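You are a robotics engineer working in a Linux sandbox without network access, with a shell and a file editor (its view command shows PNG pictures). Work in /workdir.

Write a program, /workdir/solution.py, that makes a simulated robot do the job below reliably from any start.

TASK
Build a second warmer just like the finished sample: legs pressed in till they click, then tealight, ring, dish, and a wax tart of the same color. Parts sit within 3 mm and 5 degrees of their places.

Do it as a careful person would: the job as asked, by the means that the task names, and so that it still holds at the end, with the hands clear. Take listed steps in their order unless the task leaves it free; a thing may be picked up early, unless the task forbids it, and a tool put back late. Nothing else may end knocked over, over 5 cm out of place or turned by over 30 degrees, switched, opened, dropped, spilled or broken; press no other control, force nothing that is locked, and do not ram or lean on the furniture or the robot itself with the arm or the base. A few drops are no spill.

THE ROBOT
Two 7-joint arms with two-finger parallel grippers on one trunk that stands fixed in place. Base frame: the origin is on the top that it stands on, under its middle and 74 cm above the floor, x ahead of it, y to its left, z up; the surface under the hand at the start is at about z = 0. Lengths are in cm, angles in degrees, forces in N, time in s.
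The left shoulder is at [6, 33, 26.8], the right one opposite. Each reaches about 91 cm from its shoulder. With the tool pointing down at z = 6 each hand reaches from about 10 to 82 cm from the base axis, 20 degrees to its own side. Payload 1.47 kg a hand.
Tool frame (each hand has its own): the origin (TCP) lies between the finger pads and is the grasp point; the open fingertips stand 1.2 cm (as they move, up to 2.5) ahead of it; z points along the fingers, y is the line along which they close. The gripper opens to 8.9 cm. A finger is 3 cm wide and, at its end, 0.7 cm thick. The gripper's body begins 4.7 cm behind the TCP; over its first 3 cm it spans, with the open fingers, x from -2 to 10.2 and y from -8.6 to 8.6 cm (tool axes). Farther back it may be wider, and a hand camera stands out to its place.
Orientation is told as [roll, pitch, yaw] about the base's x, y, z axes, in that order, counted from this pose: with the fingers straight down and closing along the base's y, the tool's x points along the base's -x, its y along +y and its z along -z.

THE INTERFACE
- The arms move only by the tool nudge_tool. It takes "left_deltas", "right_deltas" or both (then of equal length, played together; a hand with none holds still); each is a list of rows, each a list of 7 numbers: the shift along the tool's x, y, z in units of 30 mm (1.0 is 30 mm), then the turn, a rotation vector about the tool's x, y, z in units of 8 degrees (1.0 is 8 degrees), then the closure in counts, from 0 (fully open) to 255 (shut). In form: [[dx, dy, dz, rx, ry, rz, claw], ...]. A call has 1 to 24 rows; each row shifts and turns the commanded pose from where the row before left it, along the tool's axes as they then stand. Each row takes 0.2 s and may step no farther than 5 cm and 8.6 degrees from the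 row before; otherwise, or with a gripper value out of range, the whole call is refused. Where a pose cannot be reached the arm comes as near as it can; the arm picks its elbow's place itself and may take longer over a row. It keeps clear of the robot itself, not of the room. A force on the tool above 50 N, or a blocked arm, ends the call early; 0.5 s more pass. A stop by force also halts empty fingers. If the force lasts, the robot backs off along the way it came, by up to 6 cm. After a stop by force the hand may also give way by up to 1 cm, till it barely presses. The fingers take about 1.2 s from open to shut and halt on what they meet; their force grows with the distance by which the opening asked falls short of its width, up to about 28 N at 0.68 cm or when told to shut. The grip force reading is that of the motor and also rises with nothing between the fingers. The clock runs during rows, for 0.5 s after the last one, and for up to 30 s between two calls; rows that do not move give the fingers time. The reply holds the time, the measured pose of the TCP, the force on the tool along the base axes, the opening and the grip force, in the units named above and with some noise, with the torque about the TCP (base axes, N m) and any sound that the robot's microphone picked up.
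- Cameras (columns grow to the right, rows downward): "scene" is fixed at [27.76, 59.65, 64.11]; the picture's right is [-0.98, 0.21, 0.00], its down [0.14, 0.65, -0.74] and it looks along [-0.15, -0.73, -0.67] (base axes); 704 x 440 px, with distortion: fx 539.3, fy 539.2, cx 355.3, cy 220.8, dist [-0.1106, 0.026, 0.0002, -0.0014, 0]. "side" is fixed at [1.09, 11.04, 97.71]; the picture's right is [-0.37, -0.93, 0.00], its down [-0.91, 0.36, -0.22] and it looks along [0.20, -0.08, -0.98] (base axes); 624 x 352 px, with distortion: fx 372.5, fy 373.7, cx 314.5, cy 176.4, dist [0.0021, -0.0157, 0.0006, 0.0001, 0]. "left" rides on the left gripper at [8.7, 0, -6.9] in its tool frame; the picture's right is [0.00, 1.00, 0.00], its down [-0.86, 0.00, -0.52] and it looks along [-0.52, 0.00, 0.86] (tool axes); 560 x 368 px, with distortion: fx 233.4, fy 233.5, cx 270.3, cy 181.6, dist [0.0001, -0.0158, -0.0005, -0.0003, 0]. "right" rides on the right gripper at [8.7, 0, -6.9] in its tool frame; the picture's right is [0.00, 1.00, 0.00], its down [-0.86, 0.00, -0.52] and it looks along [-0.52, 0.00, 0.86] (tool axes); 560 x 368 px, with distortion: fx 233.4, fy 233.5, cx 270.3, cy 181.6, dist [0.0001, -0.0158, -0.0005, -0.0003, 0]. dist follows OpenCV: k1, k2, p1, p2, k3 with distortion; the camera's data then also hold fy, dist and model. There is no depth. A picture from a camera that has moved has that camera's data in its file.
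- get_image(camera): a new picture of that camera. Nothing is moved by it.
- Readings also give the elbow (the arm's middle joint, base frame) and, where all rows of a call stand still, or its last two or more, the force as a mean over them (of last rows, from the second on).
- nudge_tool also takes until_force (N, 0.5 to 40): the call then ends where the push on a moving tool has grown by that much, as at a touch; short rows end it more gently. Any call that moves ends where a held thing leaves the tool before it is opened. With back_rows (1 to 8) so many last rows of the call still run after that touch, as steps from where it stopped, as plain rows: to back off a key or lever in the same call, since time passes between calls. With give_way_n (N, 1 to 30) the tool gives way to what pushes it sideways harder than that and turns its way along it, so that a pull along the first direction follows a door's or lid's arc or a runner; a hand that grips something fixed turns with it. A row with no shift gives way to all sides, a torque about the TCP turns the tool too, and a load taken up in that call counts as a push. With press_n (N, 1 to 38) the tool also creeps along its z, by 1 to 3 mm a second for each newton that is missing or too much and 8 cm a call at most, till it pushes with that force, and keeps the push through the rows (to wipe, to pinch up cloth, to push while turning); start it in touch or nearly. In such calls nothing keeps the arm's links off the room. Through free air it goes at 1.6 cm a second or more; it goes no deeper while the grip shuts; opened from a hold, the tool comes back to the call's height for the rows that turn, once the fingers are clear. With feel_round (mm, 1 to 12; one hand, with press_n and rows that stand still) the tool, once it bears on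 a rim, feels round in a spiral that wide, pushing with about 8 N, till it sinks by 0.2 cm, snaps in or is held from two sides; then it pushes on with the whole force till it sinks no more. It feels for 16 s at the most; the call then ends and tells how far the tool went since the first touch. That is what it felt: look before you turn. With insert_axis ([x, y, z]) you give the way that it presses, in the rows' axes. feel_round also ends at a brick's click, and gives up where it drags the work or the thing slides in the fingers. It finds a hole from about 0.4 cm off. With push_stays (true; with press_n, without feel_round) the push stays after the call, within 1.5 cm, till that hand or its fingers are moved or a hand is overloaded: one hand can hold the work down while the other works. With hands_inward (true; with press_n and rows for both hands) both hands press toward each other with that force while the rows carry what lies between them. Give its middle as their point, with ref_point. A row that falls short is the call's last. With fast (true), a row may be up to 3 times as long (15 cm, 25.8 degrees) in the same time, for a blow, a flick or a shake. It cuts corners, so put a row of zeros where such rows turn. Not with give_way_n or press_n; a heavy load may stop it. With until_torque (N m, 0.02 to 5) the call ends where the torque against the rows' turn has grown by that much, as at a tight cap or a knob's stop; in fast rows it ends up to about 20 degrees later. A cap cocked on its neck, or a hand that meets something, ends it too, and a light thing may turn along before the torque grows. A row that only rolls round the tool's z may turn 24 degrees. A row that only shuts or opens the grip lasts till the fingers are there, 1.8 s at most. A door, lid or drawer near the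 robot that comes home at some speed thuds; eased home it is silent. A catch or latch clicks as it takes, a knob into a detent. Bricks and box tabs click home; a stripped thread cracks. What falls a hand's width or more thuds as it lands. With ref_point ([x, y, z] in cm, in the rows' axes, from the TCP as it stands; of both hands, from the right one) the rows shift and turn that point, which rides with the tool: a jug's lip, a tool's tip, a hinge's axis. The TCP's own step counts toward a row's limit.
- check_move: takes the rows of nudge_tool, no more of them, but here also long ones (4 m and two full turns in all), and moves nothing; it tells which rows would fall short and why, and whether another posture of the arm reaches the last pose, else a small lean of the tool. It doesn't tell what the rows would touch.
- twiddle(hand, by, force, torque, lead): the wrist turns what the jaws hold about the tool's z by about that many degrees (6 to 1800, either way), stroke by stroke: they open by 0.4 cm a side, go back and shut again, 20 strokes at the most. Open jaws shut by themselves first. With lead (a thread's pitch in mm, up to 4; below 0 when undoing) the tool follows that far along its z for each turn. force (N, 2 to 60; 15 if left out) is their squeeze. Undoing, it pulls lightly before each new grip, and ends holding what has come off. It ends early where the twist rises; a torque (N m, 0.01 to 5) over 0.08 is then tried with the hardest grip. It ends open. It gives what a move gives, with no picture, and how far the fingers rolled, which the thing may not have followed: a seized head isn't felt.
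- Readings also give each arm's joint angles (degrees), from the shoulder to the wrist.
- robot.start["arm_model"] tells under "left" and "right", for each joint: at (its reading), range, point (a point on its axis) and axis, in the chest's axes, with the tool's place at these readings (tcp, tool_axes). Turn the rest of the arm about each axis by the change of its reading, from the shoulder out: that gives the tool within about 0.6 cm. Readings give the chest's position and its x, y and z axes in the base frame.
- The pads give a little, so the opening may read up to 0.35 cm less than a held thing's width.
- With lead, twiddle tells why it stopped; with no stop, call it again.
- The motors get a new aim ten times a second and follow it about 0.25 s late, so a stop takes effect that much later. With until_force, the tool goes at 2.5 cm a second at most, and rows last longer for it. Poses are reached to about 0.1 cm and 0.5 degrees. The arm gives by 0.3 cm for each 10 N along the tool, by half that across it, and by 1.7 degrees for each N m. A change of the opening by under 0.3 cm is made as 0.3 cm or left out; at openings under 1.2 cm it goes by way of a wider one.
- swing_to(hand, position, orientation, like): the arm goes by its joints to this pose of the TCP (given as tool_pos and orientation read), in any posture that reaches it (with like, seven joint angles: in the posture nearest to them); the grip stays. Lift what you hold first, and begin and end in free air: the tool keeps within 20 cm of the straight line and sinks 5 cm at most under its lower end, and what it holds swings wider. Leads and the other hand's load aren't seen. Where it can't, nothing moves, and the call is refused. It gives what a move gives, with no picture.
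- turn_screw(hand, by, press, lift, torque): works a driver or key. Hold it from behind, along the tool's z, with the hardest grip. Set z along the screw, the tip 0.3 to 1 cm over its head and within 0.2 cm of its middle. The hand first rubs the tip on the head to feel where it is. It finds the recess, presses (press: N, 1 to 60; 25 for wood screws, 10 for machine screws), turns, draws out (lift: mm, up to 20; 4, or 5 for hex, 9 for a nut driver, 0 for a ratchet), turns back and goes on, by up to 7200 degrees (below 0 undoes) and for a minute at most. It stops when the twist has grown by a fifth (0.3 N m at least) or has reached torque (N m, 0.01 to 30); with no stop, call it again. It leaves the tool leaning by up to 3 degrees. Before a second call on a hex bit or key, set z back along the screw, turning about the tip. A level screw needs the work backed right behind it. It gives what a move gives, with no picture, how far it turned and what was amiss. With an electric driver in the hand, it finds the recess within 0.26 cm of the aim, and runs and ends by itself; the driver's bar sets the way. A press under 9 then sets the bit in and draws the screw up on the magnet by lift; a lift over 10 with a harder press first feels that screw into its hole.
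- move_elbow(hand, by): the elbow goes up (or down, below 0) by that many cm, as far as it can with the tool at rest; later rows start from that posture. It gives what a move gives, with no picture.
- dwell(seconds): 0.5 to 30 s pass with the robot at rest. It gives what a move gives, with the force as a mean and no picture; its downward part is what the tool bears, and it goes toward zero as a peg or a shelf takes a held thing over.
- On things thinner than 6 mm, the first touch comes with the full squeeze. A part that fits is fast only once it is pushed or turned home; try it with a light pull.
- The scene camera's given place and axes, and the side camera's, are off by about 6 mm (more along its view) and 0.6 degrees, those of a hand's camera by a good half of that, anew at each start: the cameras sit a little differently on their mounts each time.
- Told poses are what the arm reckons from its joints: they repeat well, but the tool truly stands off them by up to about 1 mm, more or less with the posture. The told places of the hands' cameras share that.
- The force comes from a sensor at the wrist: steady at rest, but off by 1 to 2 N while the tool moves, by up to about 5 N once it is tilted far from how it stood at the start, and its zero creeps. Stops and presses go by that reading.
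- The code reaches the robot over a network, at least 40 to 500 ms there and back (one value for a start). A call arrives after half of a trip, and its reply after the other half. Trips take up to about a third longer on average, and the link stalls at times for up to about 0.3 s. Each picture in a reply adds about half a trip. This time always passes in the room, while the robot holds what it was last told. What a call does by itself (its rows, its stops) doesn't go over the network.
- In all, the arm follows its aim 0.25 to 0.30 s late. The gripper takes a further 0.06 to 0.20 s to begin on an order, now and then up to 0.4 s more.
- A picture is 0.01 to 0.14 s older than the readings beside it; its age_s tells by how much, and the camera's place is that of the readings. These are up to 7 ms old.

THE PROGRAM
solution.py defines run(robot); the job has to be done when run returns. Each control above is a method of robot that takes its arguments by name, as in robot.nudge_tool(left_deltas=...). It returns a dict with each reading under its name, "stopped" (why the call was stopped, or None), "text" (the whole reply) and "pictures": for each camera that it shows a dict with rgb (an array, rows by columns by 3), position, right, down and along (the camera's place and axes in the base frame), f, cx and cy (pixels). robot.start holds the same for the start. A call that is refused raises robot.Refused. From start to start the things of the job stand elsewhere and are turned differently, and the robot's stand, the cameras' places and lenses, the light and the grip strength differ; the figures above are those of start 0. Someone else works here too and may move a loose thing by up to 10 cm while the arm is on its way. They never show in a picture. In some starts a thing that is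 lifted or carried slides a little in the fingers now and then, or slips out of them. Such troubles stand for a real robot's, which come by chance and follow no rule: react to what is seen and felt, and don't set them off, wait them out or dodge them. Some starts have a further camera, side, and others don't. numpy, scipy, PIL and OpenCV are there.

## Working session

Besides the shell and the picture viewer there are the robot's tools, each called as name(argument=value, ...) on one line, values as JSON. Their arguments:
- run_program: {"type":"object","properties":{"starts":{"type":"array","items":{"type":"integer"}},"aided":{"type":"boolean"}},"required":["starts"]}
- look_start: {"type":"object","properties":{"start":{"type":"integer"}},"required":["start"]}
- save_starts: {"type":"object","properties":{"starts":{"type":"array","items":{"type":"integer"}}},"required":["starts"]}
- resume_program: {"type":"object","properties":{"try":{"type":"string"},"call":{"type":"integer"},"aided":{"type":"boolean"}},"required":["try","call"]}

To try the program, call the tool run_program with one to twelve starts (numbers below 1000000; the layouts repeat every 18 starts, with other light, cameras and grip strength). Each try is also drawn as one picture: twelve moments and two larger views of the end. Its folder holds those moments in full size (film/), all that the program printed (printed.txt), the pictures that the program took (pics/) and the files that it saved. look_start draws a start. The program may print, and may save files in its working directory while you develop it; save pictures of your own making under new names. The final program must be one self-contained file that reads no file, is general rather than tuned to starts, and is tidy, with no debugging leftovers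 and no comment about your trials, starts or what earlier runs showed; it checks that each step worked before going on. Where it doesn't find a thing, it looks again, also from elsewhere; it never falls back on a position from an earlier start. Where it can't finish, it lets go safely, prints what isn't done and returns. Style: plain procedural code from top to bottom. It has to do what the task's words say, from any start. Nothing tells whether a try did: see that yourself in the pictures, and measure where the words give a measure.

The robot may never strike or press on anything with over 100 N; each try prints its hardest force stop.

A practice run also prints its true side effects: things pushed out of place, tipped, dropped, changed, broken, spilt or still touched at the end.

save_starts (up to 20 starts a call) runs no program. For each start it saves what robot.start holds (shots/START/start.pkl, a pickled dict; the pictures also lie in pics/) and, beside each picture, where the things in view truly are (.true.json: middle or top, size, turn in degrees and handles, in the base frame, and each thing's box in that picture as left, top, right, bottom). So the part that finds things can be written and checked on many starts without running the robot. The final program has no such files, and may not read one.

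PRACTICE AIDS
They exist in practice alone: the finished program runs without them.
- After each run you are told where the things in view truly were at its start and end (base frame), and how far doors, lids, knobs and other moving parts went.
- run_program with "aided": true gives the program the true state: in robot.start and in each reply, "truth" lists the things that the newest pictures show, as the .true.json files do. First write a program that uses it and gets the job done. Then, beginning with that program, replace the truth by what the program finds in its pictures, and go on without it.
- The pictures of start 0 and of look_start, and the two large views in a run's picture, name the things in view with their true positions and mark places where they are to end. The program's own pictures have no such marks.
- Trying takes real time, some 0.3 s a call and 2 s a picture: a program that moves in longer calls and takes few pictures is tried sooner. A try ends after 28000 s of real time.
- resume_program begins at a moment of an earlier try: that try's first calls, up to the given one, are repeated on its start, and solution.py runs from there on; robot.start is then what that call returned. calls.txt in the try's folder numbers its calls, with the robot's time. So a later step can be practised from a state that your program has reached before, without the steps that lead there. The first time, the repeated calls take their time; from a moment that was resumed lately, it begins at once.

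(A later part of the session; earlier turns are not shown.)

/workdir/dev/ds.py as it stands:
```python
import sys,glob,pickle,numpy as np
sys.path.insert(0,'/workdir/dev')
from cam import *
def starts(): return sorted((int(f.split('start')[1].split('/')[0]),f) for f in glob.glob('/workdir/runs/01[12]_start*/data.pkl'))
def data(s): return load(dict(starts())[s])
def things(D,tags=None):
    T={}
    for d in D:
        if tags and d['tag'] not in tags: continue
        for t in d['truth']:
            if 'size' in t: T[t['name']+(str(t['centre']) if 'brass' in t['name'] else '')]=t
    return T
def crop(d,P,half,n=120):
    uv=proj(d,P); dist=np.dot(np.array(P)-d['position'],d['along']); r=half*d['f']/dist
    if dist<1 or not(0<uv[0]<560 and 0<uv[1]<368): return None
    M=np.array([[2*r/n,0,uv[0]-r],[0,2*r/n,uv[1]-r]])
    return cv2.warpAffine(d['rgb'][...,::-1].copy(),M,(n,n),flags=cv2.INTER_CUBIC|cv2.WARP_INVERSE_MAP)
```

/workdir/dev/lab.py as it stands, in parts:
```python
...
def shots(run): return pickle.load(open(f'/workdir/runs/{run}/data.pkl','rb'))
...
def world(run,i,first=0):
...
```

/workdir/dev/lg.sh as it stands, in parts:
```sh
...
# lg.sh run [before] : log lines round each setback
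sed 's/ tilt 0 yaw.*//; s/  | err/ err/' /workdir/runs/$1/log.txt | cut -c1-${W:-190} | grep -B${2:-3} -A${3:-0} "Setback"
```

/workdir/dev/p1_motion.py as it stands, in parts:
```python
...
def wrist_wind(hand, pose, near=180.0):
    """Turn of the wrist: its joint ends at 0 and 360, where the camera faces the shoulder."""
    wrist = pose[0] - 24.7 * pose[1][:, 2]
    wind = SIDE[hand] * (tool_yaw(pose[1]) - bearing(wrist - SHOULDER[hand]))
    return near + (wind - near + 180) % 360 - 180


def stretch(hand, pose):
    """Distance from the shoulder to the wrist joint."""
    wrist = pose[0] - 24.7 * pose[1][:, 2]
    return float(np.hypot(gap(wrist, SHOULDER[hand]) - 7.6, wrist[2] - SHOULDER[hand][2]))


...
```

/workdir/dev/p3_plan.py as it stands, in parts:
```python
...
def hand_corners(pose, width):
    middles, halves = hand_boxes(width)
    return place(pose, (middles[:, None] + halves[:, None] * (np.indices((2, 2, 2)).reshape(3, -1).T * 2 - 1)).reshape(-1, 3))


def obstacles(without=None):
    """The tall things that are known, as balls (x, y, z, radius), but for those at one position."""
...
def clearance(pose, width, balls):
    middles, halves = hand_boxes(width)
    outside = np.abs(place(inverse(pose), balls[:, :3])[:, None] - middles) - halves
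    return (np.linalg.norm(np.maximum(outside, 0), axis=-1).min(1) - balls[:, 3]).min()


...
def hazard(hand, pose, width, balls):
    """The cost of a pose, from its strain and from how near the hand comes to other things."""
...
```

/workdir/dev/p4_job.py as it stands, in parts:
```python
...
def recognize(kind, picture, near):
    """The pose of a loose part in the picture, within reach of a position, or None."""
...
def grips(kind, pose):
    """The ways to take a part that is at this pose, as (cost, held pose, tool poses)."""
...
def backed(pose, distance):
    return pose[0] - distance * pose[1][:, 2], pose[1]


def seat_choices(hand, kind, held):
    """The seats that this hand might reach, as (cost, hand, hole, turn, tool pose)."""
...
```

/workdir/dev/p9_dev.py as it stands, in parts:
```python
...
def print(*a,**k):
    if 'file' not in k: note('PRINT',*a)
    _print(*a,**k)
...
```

```bash
cd /workdir; f(){ sed 's/ tilt 0 yaw.*//; s/  | err/ err/' | cut -c1-150; }; echo 9; grep -B9 -m2 Setback runs/019_start9/log.txt | tail -8 | f; echo 10; awk '$1>176 && $1<330' runs/019_start10/log.txt | f | grep -v "recognize\|pregrasp" | head -30;  awk '$1>156 && $1<164' runs/019_start10/moves.txt | cut -c1-150; echo 11;  grep -B14 -m1 "dish did not" runs/019_start11/log.txt | head -8| f; echo 12; awk '$1>296 && $1<298' runs/019_start12/moves.txt | cut -c1-250 | head -5
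```

```text
9
403 #51 fallen 0.72 [37.99 10.37 1.45] [1.00 -0.01 -0.01] 
410 #52 fallen two views 0.50 [38.45 10.84 2.45] [1.00 -0.00 -0.00] 
415 #53 recognize leg 0.56 [41.30 9.78 1.30] err [3.10 -0.82 4.10] tilt 111 yaw 116
415 #53 fallen 0.67 [37.75 10.67 1.10] [0.97 -0.19 -0.12] 
424 #54 fallen two views 0.82 [38.25 10.53 1.73] [0.91 -0.17 -0.37] 
424 #54 grip leg right cost 12.77 yaw -10.53 lean 6.63 crowd 3.68 
429 #55 pregrasp leg 0.80 [34.11 11.32 3.45] err [-4.09 0.72 6.25] tilt 111 yaw 116
438 #55 PRINT Setback: there is no place to set the leg down. 
10
184 #20 feel leg 0.13 0 left 0.79 False off [-0.00 -0.02] 
185 #20 PRINT Setback: the leg did not go into its seat. 
191 #21 load leg 0.90 [0.06 0.06 -0.10] in tool [-0.04 -0.05 7.89] [26.42 -28.84 5.01] err [-0.18 0.16 -0.09] tilt 1 yaw 13
191 #21 work 0.94 [22.70 -28.53 -0.01] 114.56 err [0.00 -0.03 -0.01]
200 #21 feel leg 0 0 left 0.55 False off [-0.02 0.01] 
201 #21 PRINT Setback: the leg did not go into its seat. 
206 #22 load leg 0.85 [0.01 0.03 -0.05] in tool [-0.07 -0.07 7.93] [26.36 -28.87 5.19] err [-0.04 0.23 -0.11] tilt 1 yaw 88
206 #22 work 0.96 [22.74 -28.54 -0.03] 114.34 err [0.04 -0.04 -0.03]
213 #22 feel leg 0 0 left 0.48 True off [0.03 0.04] 
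220 #22 feel leg 0.13 0 left 0.01 True off [-0.04 0.01] 
225 #22 press 6 [0.12 0.05 -0.22] F [3.70 1.80 13.90] True 
235 #23 fallen 0.25 [38.42 -75.34 1.07] [1.00 0.04 -0.03] 
239 #24 fallen 0.46 [40.87 -75.06 0.68] [-1.00 0.04 0.00] 
249 #25 fallen two views 0.34 [42.18 -74.71 -0.09] [-1.00 0.04 0.03] 
297 #33 survey [45.10 2.60 0.00] [-0.01 0.38] standing 2 base 0.87 [ 23. -29.] ring 0.91 [ 15. -15.] dish 0.92 [10.  9.] tealight 0.95 [25.  8.] tart 
311 #34 fallen 0.24 [37.45 -78.63 0.82] [0.03 -1.00 0.03] 
315 #35 fallen 0.44 [42.03 -75.02 0.69] [-1.00 0.03 0.00] 
325 #36 fallen two views 0.35 [42.47 -74.68 -0.02] [-1.00 0.03 -0.00] 
328 #37 fallen 0.38 [39.27 -78.45 0.91] [1.00 -0.03 0.04] 
157.7 right 4 {'until_force': 4} [26.32, -28.96, 11.03] [-0.3, -0.3, -170.2] F [-0.4, -0.4, -0.9] w 1.15  
162.8 right 22 {'until_force': 3} [26.33, -28.89, 9.82] [-0.2, -0.3, -170.2] F [-0.9, 0.0, -0.7] w 1.15  
11
330 #36 recognize dish 0.95 [23.65 -47.01 0.00] err [0.05 -0.11 0.00]
330 #36 grip dish right cost 2.10 yaw -210.00 lean 15.00 crowd 0.04 
335 #37 pregrasp dish 0.97 [23.65 -47.02 0.00] err [0.05 -0.12 0.00]
350 #38 load dish 0.78 [-0.05 0.03 0.04] in tool [0.98 -0.01 3.49] [24.10 -8.26 17.26] err [0.00 0.04 0.06]
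350 #38 work 0.67 [24.31 -8.28 -0.18] 94.40 err [0.11 -0.18 -0.18]
357 #38 feel dish 0 0 left 0.61 True off [-0.02 0.07] 
362 #38 feel dish 0.13 0 left 0.82 True off [-0.02 0.12] 
367 #38 feel dish 0.13 180 left 0.63 True off [0.01 0.06] 
12
296.5 left 1 {} [24.12, -24.62, 11.33] [-0.1, -15.0, -104.9] F [0.2, -0.6, 0.6] w 4.35  
296.5 check left [ 21.4 -27.5  10.8] -186.9 [16, 22, 22, 11, 3, 7] left hand would fall short: row 3, 4, 5, 6 (row 3: the arm would meet the other arm; short by 2.7 cm and 20.0 degrees; no clear posture reaches the last pose from here; it does with t
296.5 check left [ 23.5 -32.7  11. ] 52.5 [16, 16, 22, 22, 11, 4, 8] left hand would fall short: row 3, 4, 5, 6, 7 (row 3: the arm is stretched; short by 2.7 cm and 26.0 degrees; no clear posture reaches the last pose from here; it does with the tool
296.5 check left [ 23.5 -32.7  11. ] -127.5 [22, 22, 11, 4, 8] left hand would fall short: row 2, 3, 4, 5 (row 2: the arm would meet the other arm; short by 5.3 cm and 20.0 degrees; no clear posture reaches the last pose from here; it does with the t
296.5 check left [ 22.9 -28.1  11.1] -216.7 [16, 16, 16, 11, 4, 8] left hand would fall short: row 3, 4, 5, 6 (row 3: the arm would meet the other arm; short by 2.0 cm and 25.0 degrees; no clear posture reaches the last pose from here; it does with t
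```

```bash
cd /workdir; cat > /tmp/a.py <<'E'
import sys; sys.path.insert(0,'/workdir/dev')
from lab import *
ims=[shots(r)[i]['rgb'][...,::-1] for r,i in (('019_start9',22),('019_start9',23),('019_start11',38),('019_start12',30))]
cv2.imwrite('/tmp/o.png',np.vstack([np.hstack(ims[:2]),np.hstack(ims[2:])]))
p=world('019_start12',30)
pose=recognize('ring',p,np.array([22.6,-30.3,0])); b=obstacles(without=pose[0])
for cost,held,tools in grips('ring',pose):
  for t in tools:
    hand='right'
    print(t[0],'onward',round(min([c[0] for c in seat_choices(hand,'ring',held)]+[np.inf]),2),'haz',round(hazard(hand,t,4,b),2),round(hazard(hand,backed(t,7.5),4,b),2),'clear',round(clearance(t,4,b),2),'low',hand_corners(t,4)[:,2].min().round(2),round(stretch(hand,t)),round(wrist_wind(hand,t)))
E
python3 /tmp/a.py | head -9
```

```text
[ 19.2  -31.75   2.76] onward 0.73 haz inf inf clear 2.42 low -0.15 2 71
[ 24.72 -32.46   3.63] onward 0.73 haz inf inf clear 7.63 low 0.72 7 307
[ 22.54 -27.27   3.42] onward 0.73 haz inf inf clear 3.45 low 0.63 6 209
[ 20.22 -33.08   2.89] onward 0.6 haz inf inf clear 7.2 low -0.02 3 33
[ 25.34 -30.9    3.77] onward 0.6 haz inf inf clear 7.66 low 0.85 8 283
[ 20.9  -27.49   3.15] onward 0.6 haz inf inf clear 2.51 low 0.38 4 181
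[ 18.97 -30.08   2.77] onward 0.75 haz inf inf clear 1.87 low -0.15 2 111
[ 23.41 -33.49   3.39] onward 0.75 haz inf inf clear 7.88 low 0.62 6 332
[ 24.08 -27.9    3.65] onward 0.75 haz inf inf clear 3.55 low 0.73 7 234
```

View /tmp/o.png

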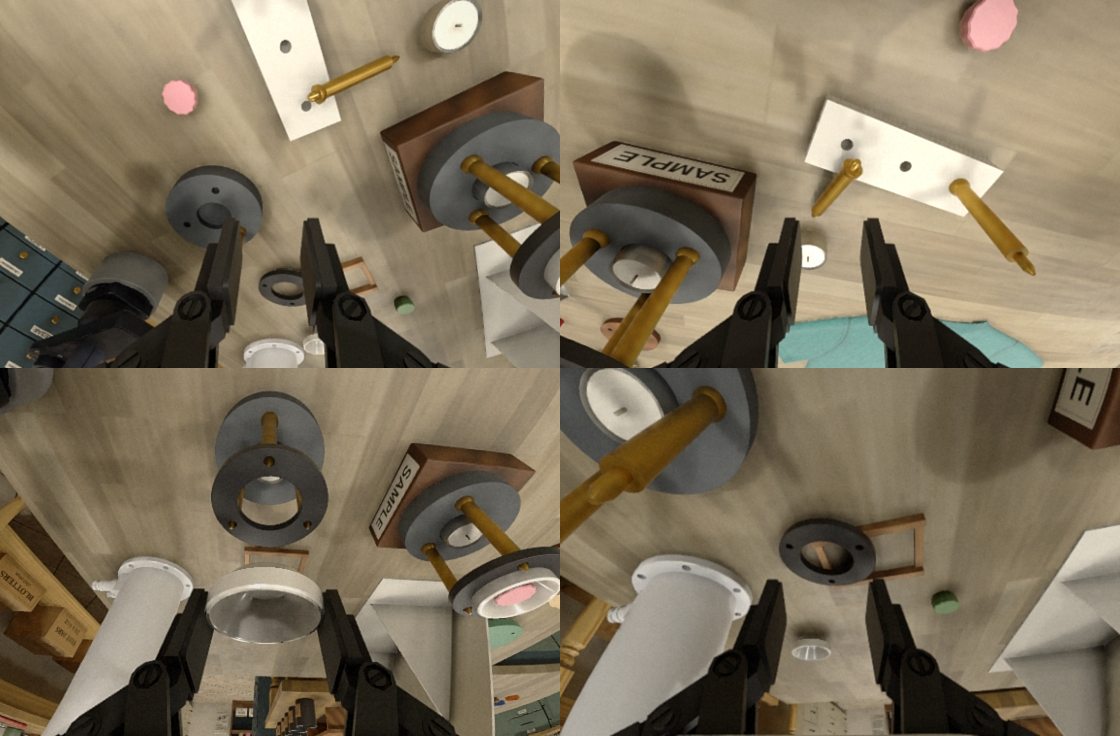

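```bash
cd /workdir && wc -l dev/p*.py && cat dev/p0_head.py dev/p1_motion.py
```

```text
   85 dev/p0_head.py
  144 dev/p1_motion.py
  345 dev/p2_see.py
  183 dev/p3_plan.py
  583 dev/p4_job.py
   39 dev/p9_dev.py
 1379 total
"""Build a wax warmer like the sample: three legs, tealight, ring, dish and a matching wax tart.

Lengths are in cm and angles in degrees.  A pose is a pair (position, axes), with the axes as
the columns of a matrix.  Everything is found with the two hand cameras.
"""
from collections import namedtuple
from itertools import product
from types import SimpleNamespace

import cv2
import numpy as np
from scipy import ndimage
from scipy.spatial.transform import Rotation

# The robot
HANDS = ("right", "left")
SIDE = {"left": 1, "right": -1}
SHOULDER = {"left": np.array([6.0, 33.0, 26.8]), "right": np.array([6.0, -33.0, 26.8])}
TOOL_DOWN = np.diag([-1.0, 1.0, -1.0])
CAMERA_AT = np.array([8.7, 0.0, -6.9])
CAMERA_ALONG = np.array([-0.517, 0.0, 0.856])
FULL_OPENING = 8.87
POLE = np.array([(0, 0, 1, 5.2), (4.6, 1.4, 9, 1.9), (4.6, -1.4, 9, 1.9), (1.5, 0, 8, 3.2)]
                + [(-1.5, 0, height, 2.5) for height in range(10, 60, 3)])
SURVEY_VIEWS = ((34, 8, 0), (36, 40, 150), (34, 24, 210), (30, 50, 270))
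MOUNT_SPREAD = np.array([0.4, 0.4, 0.7, 0.007, 0.007, 0.007])
UP = np.array([0.0, 0.0, 1.0])
WORK_AREA = ((-2, 78), (-82, 70))
CELL = 0.3

# The parts.  A part's pose is that of the middle of its foot; seat is the foot's height in the
# finished warmer.  The fingers take it depth below its top, open to gape and then reading width.
# From hover above the seat, the camera sees both the held part and the warmer.
Part = namedtuple("Part", "radius height seat depth gape width hover")
PARTS = {
    "leg": Part(0.8, 9.2, 1.7, 4.0, 3.2, 1.2, 3.5),
    "tealight": Part(1.9, 2.1, 1.65, 1.15, 5.4, 3.73, 11.5),
    "ring": Part(4.5, 0.8, 9.6, 0.68, 4.0, 2.45, 9.5),
    "dish": Part(3.0, 2.6, 8.8, 1.0, 7.4, 5.9, 8.5),
    "tart": Part(1.5, 1.7, 9.3, 0.95, 4.6, 2.95, 7.0),
}
LEG_SHOULDER = 7.9
DISH_STOP = 11.05
BULK_HEIGHT = 27.0

# How things look from afar.  Each zone is a ring round the thing's axis: its height, inner and
# outer radius, a kind of surface, and the shares of that surface that count as wrong and as right.
LOOKS = {
    "sample": [(15, 0, 1.1, "colored", 0.2, 0.8), (15, 3.3, 4.2, "grey", 0.2, 0.7), (15.3, 1.9, 3.0, "grey", 0.3, 0.8)],
    "base": [(2.4, 0, 5.2, "dark", 0.4, 0.9), (2.4, 6.2, 7.5, "dark", 0.8, 0.25)],
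    "ring": [(1.2, 2.8, 4.2, "dark", 0.3, 0.85), (1.2, 0, 1.9, "dark", 0.8, 0.25), (1.2, 5.0, 6.0, "dark", 0.8, 0.25)],
    "dish": [(2.4, 0, 1.9, "white", 0.1, 0.6), (2.4, 2.1, 2.9, "white", 0.2, 0.8), (2.4, 3.6, 4.6, "white", 0.5, 0.1),
             (2.4, 0, 2.5, "brass", 0.1, 0.02)],
    "tealight": [(1.9, 0, 1.5, "white", 0.3, 0.9), (1.9, 2.1, 3.0, "white", 0.5, 0.1)],
    "tart": [(1.5, 0, 1.2, "wax", 0.2, 0.9), (1.5, 2.2, 3.0, "wax", 0.5, 0.1)],
    "leg": [(3.5, 0, 0.5, "brass", 0.05, 0.5), (6, 0, 0.5, "brass", 0.05, 0.5), (8.5, 0, 0.5, "brass", 0.05, 0.5),
            (6, 1.3, 2.2, "brass", 0.6, 0.35), (2, 1.2, 2.3, "white", 0.1, 0.4)],
    "fallen leg": [(0.7, 0, 0.45, "brass", 0.2, 0.7), (0.7, 3, 4, "brass", 0.02, 0.1), (0.7, 1.3, 3.8, "wood", 0.2, 0.6)],
}

# How things look from near.  An edge is the outline of a profile of (radius, height) turned round
# an upright axis.  Inside it the channel is higher (sign 1) or lower (sign -1) than outside.
Edge = namedtuple("Edge", "profile channel sign side at weight solid", defaults=(0, (0, 0, 0), 1.0, False))
NEAR, FAR = 1, -1
HOLES = [(3.6, 0.0, 0.0), (-1.8, 3.118, 0.0), (-1.8, -3.118, 0.0)]
LEG_PROFILE = ((0.78, 0.7), (0.78, 0.9), (0.58, 1.3), (0.58, 7.9), (0.28, 7.9), (0.28, 8.7), (0.08, 9.2))
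EDGES = {
    "base": [Edge(((5.48, 2.4),), "blue", 1, FAR), Edge(((5.48, 2.4),), "light", 1, NEAR),
             Edge(((1.98, 2.4),), "light", -1, FAR, weight=0.5)]
            + [Edge(((0.41, 2.4),), "light", -1, at=hole, weight=3.0) for hole in HOLES],
    "leg": [Edge(LEG_PROFILE, "blue", -1, solid=True), Edge(LEG_PROFILE[:2], "blue", -1, NEAR, weight=2.0)],
    "tealight": [Edge(((1.69, 1.95),), "light", 1)],
    "ring": [Edge(((2.5, 0.8),), "light", 1, NEAR), Edge(((2.5, 0.0),), "light", 1, FAR)]
            + [Edge(((0.35, 0.8),), "light", -1, at=hole, weight=2.0) for hole in HOLES]
            + [Edge(((4.5, 0.0), (4.5, 0.8)), "light", -1)],
    "dish": [Edge(((2.69, 2.6),), "light", -1), Edge(((3.0, 2.6),), "light", 1)],
    "tart": [Edge(((1.215, 0.0), (1.425, 1.7)), "tint", 1)],
}

now = SimpleNamespace()


class Setback(Exception):
    """A step did not work out; the text tells what was amiss."""


# ---------------------------------------------------------------- poses

def turn(axis, degrees):
    return Rotation.from_euler(axis, degrees, degrees=True).as_matrix()


def spin(vector):
    return Rotation.from_rotvec(vector).as_matrix()


def spin_between(first, second):
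    """Rotation vector, in the first axes, that leads to the second."""
    return Rotation.from_matrix(first.T @ second).as_rotvec()


def bearing(vector):
    return float(np.degrees(np.arctan2(vector[1], vector[0])))


def heading(degrees):
    return np.array([np.cos(np.radians(degrees)), np.sin(np.radians(degrees)), 0.0])


def gap(first, second):
    """Distance between two points, seen from above."""
    return float(np.hypot(first[0] - second[0], first[1] - second[1]))


def chain(outer, inner):
    return outer[0] + outer[1] @ inner[0], outer[1] @ inner[1]


def place(pose, points):
    return pose[0] + np.asarray(points, float) @ pose[1].T


def inverse(pose):
    return -pose[1].T @ pose[0], pose[1].T


def raised(pose, height):
    return pose[0] + height * UP, pose[1]


def lying(position, direction):
    """The pose of a part that lies with its axis in this direction and its x axis upward."""
    across = np.cross(direction, UP) / np.hypot(*direction[:2])
    return position, np.array([np.cross(across, direction), across, direction]).T


def tool_axes(yaw, lean=0.0):
    """Fingers down and camera behind; a lean above 0 tips the fingers toward the camera's side."""
    return turn("z", yaw) @ turn("y", lean) @ TOOL_DOWN


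def tool_yaw(axes):
    return bearing(axes[:, 1]) - 90


def tip_length(opening):
    """How far the fingertips stand ahead of the TCP."""
    return float(np.interp(opening, [0, 2, 3.8, 5, 6, 7.5, 8.9], [2.5, 2.55, 2.47, 2.33, 2.15, 1.77, 1.25]))


def wrist_wind(hand, pose, near=180.0):
    """Turn of the wrist: its joint ends at 0 and 360, where the camera faces the shoulder."""
    wrist = pose[0] - 24.7 * pose[1][:, 2]
    wind = SIDE[hand] * (tool_yaw(pose[1]) - bearing(wrist - SHOULDER[hand]))
    return near + (wind - near + 180) % 360 - 180


def stretch(hand, pose):
    """Distance from the shoulder to the wrist joint."""
    wrist = pose[0] - 24.7 * pose[1][:, 2]
    return float(np.hypot(gap(wrist, SHOULDER[hand]) - 7.6, wrist[2] - SHOULDER[hand][2]))


def strain(hand, pose):
    """How awkward a pose is for the arm: 0 when easy, infinite when out of the question."""
    length, wind = stretch(hand, pose), abs(wrist_wind(hand, pose) - 180)
    if not 14.5 < length < 63.5 or wind > 168:
        return np.inf
    return max(0, length - 57) / 4 + max(0, 20 - length) / 4 + max(0, wind - 140) / 15


# ---------------------------------------------------------------- moving

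def measured(hand):
    angles = now.reading[hand + "_orientation"]
    return np.array(now.reading[hand + "_tool_pos"], float), turn("xyz", angles) @ TOOL_DOWN


def opening(hand):
    return now.reading[hand + "_gripper_width"]


def rows_through(hand, poses, step, swing):
    """Rows that lead from the hand's aim through the poses, each within step and swing."""
    rows, (position, axes) = [], now.aim[hand]
    for next_position, next_axes in poses:
        shift, twist = next_position - position, spin_between(axes, next_axes)
        count = int(max(np.linalg.norm(shift) / step, np.degrees(np.linalg.norm(twist)) / swing)) + 1
        for _ in range(count):
            row = np.r_[axes.T @ shift / count / 3, np.degrees(twist) / count / 8]
            rows.append([float(value) for value in row] + [now.claw[hand]])
            axes = axes @ spin(twist / count)
        position, axes = next_position, next_axes
    return rows


def play(hand, rows, **options):
    now.parked.discard(hand)
    now.reading = now.robot.nudge_tool(**{hand + "_deltas": rows}, **options)
    now.clicked = now.clicked or any(sound in str(now.reading.get("heard")) for sound in ("snap", "click"))
    return now.reading


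def move(hand, poses, step=4.5, **options):
    """Go through the poses in straight lines, and tell whether the last one was reached."""
    rows = rows_through(hand, poses, step, 8.0)
    for first in range(0, len(rows), 24):
        if play(hand, rows[first:first + 24], **options)["stopped"]:
            break
    goal, (position, axes) = poses[-1], measured(hand)
    twist = spin_between(goal[1], axes)
    arrived = (not now.reading["stopped"] and np.linalg.norm(position - goal[0]) < 0.5
               and np.linalg.norm(twist) < np.radians(3))
    # The joints settle a little off their aim each time, so the aim follows the readings only slowly.
    trust = 0.35 if arrived and np.linalg.norm(position - goal[0]) < 0.2 else 1.0
    now.aim[hand] = goal[0] + trust * (position - goal[0]), goal[1] @ spin(trust * twist)
    return arrived


def nudge(hand, shift, twist):
    """One short step from wherever the hand is told to be: a shift by the base axes, a turn by its own."""
    row = np.r_[measured(hand)[1].T @ shift / 3, np.degrees(twist) / 8]
    play(hand, [[float(value) for value in row] + [now.claw[hand]]])
    now.aim[hand] = measured(hand)


def set_opening(hand, width):
    now.claw[hand] = int(np.interp(width, [0, 0.8, 1.89, 5.41, 7.21, FULL_OPENING], [255, 230, 200, 100, 50, 0]))
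    play(hand, [[0, 0, 0, 0, 0, 0, now.claw[hand]]])
```

```bash
cd /workdir && cat dev/p2_see.py
```

```text
# ---------------------------------------------------------------- pictures

def take_picture(hand):
    shot = now.robot.get_image(camera=hand)["pictures"][hand]
    return develop(hand, shot, measured(hand), opening(hand))


def develop(hand, shot, tool, width):
    """Tell a picture's colors relative to the table's wood, and mask the hand's own fingers."""
    rgb = cv2.GaussianBlur(np.asarray(shot["rgb"], np.float32), (0, 0), 0.7) + 2
    axes = np.array([shot["right"], shot["down"], shot["along"]], float).T
    picture = SimpleNamespace(
        hand=hand, tool=tool, told=(np.array(shot["position"], float), axes),
        focal=np.array([shot["f"], shot.get("fy", shot["f"])]), middle=np.array([shot["cx"], shot["cy"]]),
        lens=shot.get("dist", [0] * 5), clear=np.ones(rgb.shape[:2], np.float32))
    half, tip = width / 2, tip_length(width)
    finger = [(half - 0.1, tip), (half + 0.8, tip), (half + 1.5, tip - 2), (half - 0.1, tip - 4.6), (half + 1.9, tip - 4.6)]
    link = [(half + 0.6, tip - 3.6), (half + 2.2, tip - 3.6), (half / 2 + 5.5, -4.7), (half / 2 + 0.8, -4.7)]
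    for side in (-1, 1):
        for depth, section in ((1.65, finger), (1.4, link)):
            cover(picture, place(tool, [(x, side * y, z) for x in (-depth, depth) for y, z in section]))
    picture.clear[-22:] = 0
    red, green, blue = np.moveaxis(rgb, 2, 0)
    wood = (picture.clear > 0) & (np.abs(blue / red - 0.74) < 0.16) & (np.abs((red + blue) / green - 1.9) < 0.14)
    wood = wood if wood.sum() > 2000 else picture.clear > 0
    picture.glare = ramp(rgb.max(2), 245, 253) * ramp(rgb.min(2), 205, 230)
    level = np.median(green[wood])
    red, green, blue = (color / np.median(color[wood] / green[wood]) / level for color in (red, green, blue))
    picture.light, picture.blue, picture.rose = (red + green + blue) / 3, blue - red, red + blue - 2 * green
    return picture


def camera_pose(picture, mount=None):
    mount = now.mount[picture.hand] if mount is None else mount
    return chain(picture.told, (mount[:3], spin(mount[3:])))


def project(picture, points, mount=None):
    """Pixels at which the points are seen; points beside or behind the lens land far outside."""
    position, axes = camera_pose(picture, mount)
    local = (points - position) @ axes
    x, y = (np.clip(local[..., k] / np.maximum(local[..., 2], 0.01), -2, 2) for k in (0, 1))
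    k1, k2, p1, p2, k3 = picture.lens
    square = np.minimum(x * x + y * y, 3)
    radial = 1 + square * (k1 + square * (k2 + square * k3))
    bent = (x * radial + 2 * p1 * x * y + p2 * (square + 2 * x * x),
            y * radial + 2 * p2 * x * y + p1 * (square + 2 * y * y))
    return np.stack(bent, -1) * picture.focal + picture.middle


def cover(picture, points):
    hull = cv2.convexHull(np.round(project(picture, points)).astype(np.int32))
    cv2.fillConvexPoly(picture.clear, hull, 0)


def pick(image, pixels):
    """The image's values at these pixels, 0 outside."""
    grid = pixels.reshape(len(pixels), -1, 2).astype(np.float32)
    return cv2.remap(image, grid, None, cv2.INTER_LINEAR).reshape(pixels.shape[:-1])


def ramp(values, low, high):
    return np.clip((values - low) / (high - low), 0, 1)


def channel(picture, name):
    """An image of the picture by name; the kinds of surface are told from 0 to 1."""
    if not hasattr(picture, name):
        setattr(picture, name, np.float32(surface(picture, name)))
    return getattr(picture, name)


def surface(picture, name):
    blue, rose = picture.blue / (picture.light + 0.03), picture.rose / (picture.light + 0.03)
    if name == "tint":
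        return (picture.blue * now.wax[0] + picture.rose * now.wax[1]) / np.hypot(*now.wax)
    if name == "wax":
        alike = ramp(np.hypot(blue - now.wax[0], rose - now.wax[1]) / np.hypot(*now.wax), 0.8, 0.45)
        return np.maximum(alike, 0.6 * picture.glare)
    if name == "vivid":
        grey = np.clip(blue, -0.05, 0.3)
        return ramp(np.hypot(blue - grey, rose - 0.25 * grey), 0.1, 0.22)
    if name == "colored":
        return np.maximum(channel(picture, "vivid"), 0.6 * picture.glare)
    if name == "brass":
        return ramp(-blue, 0.15, 0.35) * ramp(-rose, 0.03, 0.1)
    if name == "grey":
        return ramp(blue, 0.04, 0.12) * (1 - channel(picture, "vivid"))
    if name == "bare":
        return cv2.erode(cv2.blur(channel(picture, "wood"), (3, 3)), np.ones((5, 5)))
    if name == "wood":
        return ramp(np.hypot(blue + 0.04, rose), 0.18, 0.11) * ramp(blue, 0.11, 0.06) * ramp(picture.light, 0.15, 0.3)
    wood = channel(picture, "wood") + 1e-3
    around = cv2.blur(picture.light * wood, (61, 61)) / cv2.blur(wood, (61, 61))
    if name == "dark":
        return np.maximum(channel(picture, "grey"), ramp(picture.light / around, 0.5, 0.3)) * ramp(picture.light / around, 1.1, 0.9)
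    return channel(picture, "grey") * ramp(picture.light / around, 0.95, 1.15)


# ---------------------------------------------------------------- searching from afar

def disc(inner, outer):
    reach = int(outer / CELL) + 1
    radius = CELL * np.hypot(*np.mgrid[-reach:reach + 1, -reach:reach + 1])
    kernel = ramp(radius, outer + CELL / 2, outer - CELL / 2) * ramp(radius, inner - CELL / 2, inner + CELL / 2)
    return np.float32(kernel / kernel.sum())


def grid_around(middle, reach):
    xs, ys = (np.arange(max(low, centre - reach), min(high, centre + reach), CELL)
              for centre, (low, high) in zip(middle, WORK_AREA))
    return np.stack(np.meshgrid(xs, ys, [0.0], indexing="ij"), -1)[:, :, 0]


def likeness(picture, zones, grid):
    """How well each place of the grid shows these zones, and how much the picture's say counts there."""
    score, say = 1.0, 1.0
    for height in {zone[0] for zone in zones}:
        pixels = project(picture, grid + height * UP)
        clear = pick(picture.clear, pixels)
        for _, inner, outer, name, low, high in (zone for zone in zones if zone[0] == height):
            kernel = disc(inner or -1, outer)
            seen = cv2.filter2D(clear, -1, kernel)
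            share = cv2.filter2D(pick(channel(picture, name), pixels) * clear, -1, kernel) / (seen + 1e-3)
            score, say = score * ramp(share, low, high), np.minimum(say, ramp(seen, 0.5, 0.9))
    sight = camera_pose(picture)[0] - grid
    return score, say * (sight[..., 2] / np.linalg.norm(sight, axis=-1)) ** 4


def spot(name, pictures, middle=(35, 0), reach=100):
    """Places on the table where the pictures show this look, as (score, position), best first."""
    grid = grid_around(middle, reach)
    if min(grid.shape[:2]) < 3:
        return []
    scores, says = np.array([likeness(picture, LOOKS[name], grid) for picture in pictures]).swapaxes(0, 1)
    if len(pictures) > 1:
        scores = ndimage.maximum_filter(scores, (1, 3, 3))
    score = ndimage.gaussian_filter((scores * says).sum(0) / (says.sum(0) + 0.15), 1.0)
    peaks = np.argwhere((score == ndimage.maximum_filter(score, 9)) & (score > 0.08))
    return sorted(((score[i, j], grid[i, j]) for i, j in peaks), key=lambda peak: -peak[0])


def brass_bars(picture, middle):
    """Poses for a leg that lies near this place, either way round, from the longest streak of brass."""
    grid = grid_around(middle, 16) + 0.7 * UP
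    brass = pick(channel(picture, "brass") * picture.clear, project(picture, grid))
    offsets, bars = np.moveaxis(np.mgrid[-18:19, -18:19] * CELL, 0, -1), []
    for angle in range(0, 180, 5):
        along, across = (np.abs(offsets @ heading(angle + side)[:2]) for side in (0, 90))
        core, flanks = (along < 4.2) & (across < 0.45), (along < 5.4) & (np.abs(across - 1.3) < 0.35)
        score = cv2.filter2D(brass, -1, np.float32(core / core.sum() - flanks / flanks.sum()))
        bars.append((score.max(), angle, grid.reshape(-1, 3)[score.argmax()]))
    score, angle, position = max(bars, key=lambda bar: bar[0])
    return [lying(position - 4.4 * heading(way), heading(way)) for way in (angle, angle + 180) if score > 0.3]


def clutter(pictures, points, name="bare"):
    """For each point just over the table: 1 where no picture shows bare wood behind it."""
    bare, seen = 0.0, 0.0
    for picture in pictures:
        pixels = project(picture, points)
        clear = pick(picture.clear, pixels)
        bare, seen = np.maximum(bare, clear * pick(channel(picture, name), pixels)), np.maximum(seen, clear)
    return (1 - bare) * (0.3 + 0.7 * seen)


def map_bulky_things(pictures, known):
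    """For each cell of the table, its distance from big things that are none of the known ones."""
    grid = grid_around((35, 0), 100)
    cores = ndimage.distance_transform_edt(clutter(pictures, grid + 0.5 * UP, "wood") > 0.6) * CELL > 3.4
    for position in known:
        cores &= np.linalg.norm(grid[..., :2] - position[:2], axis=-1) > 6.5
    labels, count = ndimage.label(ndimage.distance_transform_edt(~cores) * CELL < 4)
    taken = np.zeros(cores.shape, np.uint8)
    for label in range(1, count + 1):
        cv2.fillConvexPoly(taken, cv2.convexHull(np.int32(np.argwhere(labels == label)[:, ::-1])), 1)
    return (ndimage.distance_transform_edt(1 - taken) - ndimage.distance_transform_edt(taken)) * CELL


def wax_color(pictures, position):
    """The color of the tart at this position, from where it shows most clearly."""
    points = np.vstack([circle(radius, 0) for radius in (0.3, 0.6, 0.9)]) + position
    colors = []
    for picture in pictures:
        pixels = project(picture, points)
        pixels = pixels[(pick(picture.clear, pixels) > 0.9) & (pick(channel(picture, "vivid"), pixels) > 0.5)]
        if len(pixels) > 100:
            light = pick(picture.light, pixels) + 0.03
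            colors.append([np.median(pick(image, pixels) / light) for image in (picture.blue, picture.rose)])
    colors.sort(key=lambda color: -np.hypot(color[0] - 0.2, color[1] - 0.05))
    return np.median(colors[:3], axis=0) if colors else None


# ---------------------------------------------------------------- measuring from near

def circle(radius, height):
    angles = np.linspace(0, 2 * np.pi, 60, endpoint=False)
    return np.stack([radius * np.cos(angles), radius * np.sin(angles), np.full(60, height)], 1)


def cylinder(radius, bottom, top):
    return np.vstack([circle(radius, bottom), circle(radius, top)])


def outline(picture, pose, points):
    """Points along the outline of a convex body as the picture sees it: in the body's frame,
    as pixels, and the outward normals there."""
    pixels = project(picture, place(pose, points))
    order = cv2.convexHull(np.float32(pixels), returnPoints=False)[:, 0]
    order = np.r_[order, order[0]]
    sides = np.diff(pixels[order], axis=0)
    lengths = np.linalg.norm(sides, axis=1) + 1e-6
    way = np.r_[0, np.cumsum(np.minimum(lengths, 25))]
    count = int(np.clip(way[-1] / 2.5, 8, 160))
    along = np.interp((np.arange(count) + 0.5) / count * way[-1], way, np.arange(len(way)))
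    index, share = along.astype(int), (along % 1)[:, None]
    marks = points[order[index]] * (1 - share) + points[order[index + 1]] * share
    normals = sides[index] @ [[0, -1], [1, 0]] / lengths[index, None]
    return marks, project(picture, place(pose, marks)), normals


def visible_marks(picture, edges, pose):
    """For each edge, the marks on it that the picture can see.  Later solids hide earlier edges."""
    eye = place(inverse(pose), camera_pose(picture)[0])
    found, solids = [], []
    for edge in edges[::-1]:
        circles = [circle(*level) + edge.at for level in edge.profile]
        pieces = [outline(picture, pose, np.vstack(circles[k:k + 2])) for k in range(max(len(circles) - 1, 1))]
        marks, pixels, normals = (np.vstack(column) for column in zip(*pieces))
        facing = ((marks - edge.at) * (eye - marks))[:, :2].sum(1)
        keep = (pick(picture.clear, pixels + 2 * normals) > 0.99) & (facing * edge.side >= 0)
        for margin, bodies in ((-0.3, pieces if len(pieces) > 1 else []), (2.0, solids)):
            for _, border, outward in bodies:
                keep &= (pixels @ outward.T - (border * outward).sum(1)).max(1) > margin
        solids += pieces if edge.solid else []
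        if keep.any() and edge.weight:
            found.append(SimpleNamespace(picture=picture, edge=edge, marks=marks[keep], pixels=pixels[keep],
                                         normals=normals[keep]))
    return found


def contrast(run, offsets):
    """How sharply the run's channel steps the right way at its marks, moved by each of the offsets."""
    image, pixels = channel(run.picture, run.edge.channel), run.pixels[:, None] + offsets
    across = 0.75 * run.normals[:, None]
    return run.edge.sign * (pick(image, pixels - across) - pick(image, pixels + across))


def pull_in(runs, reach):
    """The shift in the picture that lays the marks best on its edges, and how well they lie then."""
    shifts = np.mgrid[-reach:reach + 1, -reach:reach + 1].reshape(2, -1).T
    weight = sum(run.edge.weight * len(run.marks) for run in runs) + 10
    score = sum(run.edge.weight * np.tanh(contrast(run, shifts) / 0.07).sum(0) for run in runs) / weight
    score = score - 0.1 * (shifts ** 2).sum(1) / reach ** 2
    return np.max(score), shifts[np.argmax(score)]


def trace(run, shift, reach):
    """Find the true edge next to each mark of the run."""
    steps = np.arange(-reach, reach + 0.1, 0.5)
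    strength = contrast(run, shift + steps[:, None] * run.normals[:, None])
    best = np.clip(np.argmax(strength * np.exp(-0.5 * (steps / reach) ** 2), 1), 1, len(steps) - 2)
    before, peak, after = (strength[np.arange(len(best)), best + k] for k in (-1, 0, 1))
    way = steps[best] + 0.5 * np.clip(0.5 * (after - before) / np.maximum(2 * peak - before - after, 1e-6), -1, 1)
    run.found = run.pixels + shift + way[:, None] * run.normals
    run.trust = ramp(peak, 0.015, 0.06) * (np.abs(way) < reach - 0.5)


def fit(edges, pictures, guesses, spread, reach=12):
    """Lay a body's edges on the pictures, beginning from the likeliest of the guessed poses.
    Gives the share of the edges that were found, and the pose."""
    guesses = sorted(guesses, key=lambda guess: -pull_in(visible_marks(pictures[-1], edges, guess), reach)[0])
    return max((refine(edges, pictures, guess, spread, reach) for guess in guesses[:3]), key=lambda result: result[0])


def fit_any_turn(edges, pictures, guesses, spread):
    """The same for a body with holes or legs that may be turned any way round its axis."""
    round_edges = [edge for edge in edges if not any(edge.at[:2])]
    other_edges = [edge for edge in edges if any(edge.at[:2])]
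    _, (position, axes) = fit(round_edges, pictures, guesses, spread)
    turned = [(position, axes @ turn("z", angle)) for angle in range(0, 360, 4)]
    best = max(turned, key=lambda pose: pull_in(visible_marks(pictures[-1], other_edges, pose), 2)[0])
    return refine(edges, pictures, best, spread, 3)


def refine(edges, pictures, guess, spread, reach, calibrate=False):
    """spread tells how far the guess may be off: three shifts and three turns, by the base axes.
    With calibrate, the mount of the pictures' camera is fitted too."""
    scale = np.r_[spread[:3], np.radians(spread[3:]), calibrate * MOUNT_SPREAD, np.full(len(edges), 0.4)]
    values, free = np.zeros(len(scale)), np.flatnonzero(scale)

    def pose_at(values):
        change = values[:6] * scale[:6]
        return guess[0] + change[:3], spin(change[3:]) @ guess[1]

    def misses(values):
        pose, change = pose_at(values), values * scale
        mount = change[6:12] if calibrate else None
        return np.concatenate([((project(run.picture, place(pose, run.marks), mount) - run.found) * run.normals).sum(1)
                               + change[12 + edges.index(run.edge)] for run in runs])

    for window in (5, 4, 3, 2, 2):
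        runs = []
        for picture in pictures:
            seen = visible_marks(picture, edges, pose_at(values))
            shift = pull_in(seen, reach)[1] if window == 5 else np.zeros(2)
            for run in seen:
                trace(run, shift, window)
            runs += seen
        if not runs:
            return 0.0, guess
        trust = np.concatenate([run.trust * run.edge.weight for run in runs])
        miss = misses(values)
        slopes = np.stack([(misses(values + 1e-3 * np.eye(len(scale))[k]) - miss) / 1e-3 for k in free], 1)
        step = np.zeros(len(free))
        for slack in np.array([100, 1, 0.5, 0.3, 0.2, 0.2]) * window:
            weighted = slopes.T * trust / (1 + ((miss + slopes @ step) / slack) ** 2)
            step = -np.linalg.solve(weighted @ slopes + np.eye(len(free)), weighted @ miss + values[free])
        values[free] += step
        values[12:] = np.clip(values[12:], -2, 2)
        if calibrate:
            now.mount[pictures[0].hand] = values[6:12] * scale[6:12]
    now.swell = values[12:] * 0.4  # dev
    weights, off_axis = (np.concatenate([np.full(len(run.marks), value(run.edge)) for run in runs])
                         for value in (lambda edge: edge.weight, lambda edge: any(edge.at[:2])))
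    found = trust * (np.abs(misses(values)) < 0.9)
    shares = [found[group].sum() / (weights[group].sum() + 5) for group in (off_axis, ~off_axis) if group.any()]
    return float(min(found.sum() / (weights.sum() + 5), 1.5 * min(shares))), pose_at(values)


def look(hand):
    """Take a picture.  Where the hand holds a part, see how that sits by now, and blank it out."""
    picture, load = take_picture(hand), now.load
    if load and load.hand == hand:
        part, expected = PARTS[load.kind], chain(picture.tool, load.pose)
        guesses = [raised(expected, -slide) for slide in (0, 0.4, 0.8, 1.2)]
        spread = {"leg": (0.07, 0.07, 0.4, 1, 1, 0), "ring": (0.3, 0.3, 0.3, 3, 3, 4)}.get(load.kind, (0.05, 0.05, 0.4, 0, 0, 0))
        quality, pose = fit(EDGES[load.kind], [picture], guesses, spread, 4)
        note("load", load.kind, quality, pose[0] - expected[0], "in tool", chain(inverse(picture.tool), pose)[0], pose[0], truth=load.kind)  # dev
        if quality > 0.4:
            load.pose = chain(inverse(picture.tool), pose)
        cover(picture, place(pose, cylinder(part.radius + 0.2, 0, part.height)))
    return picture
```

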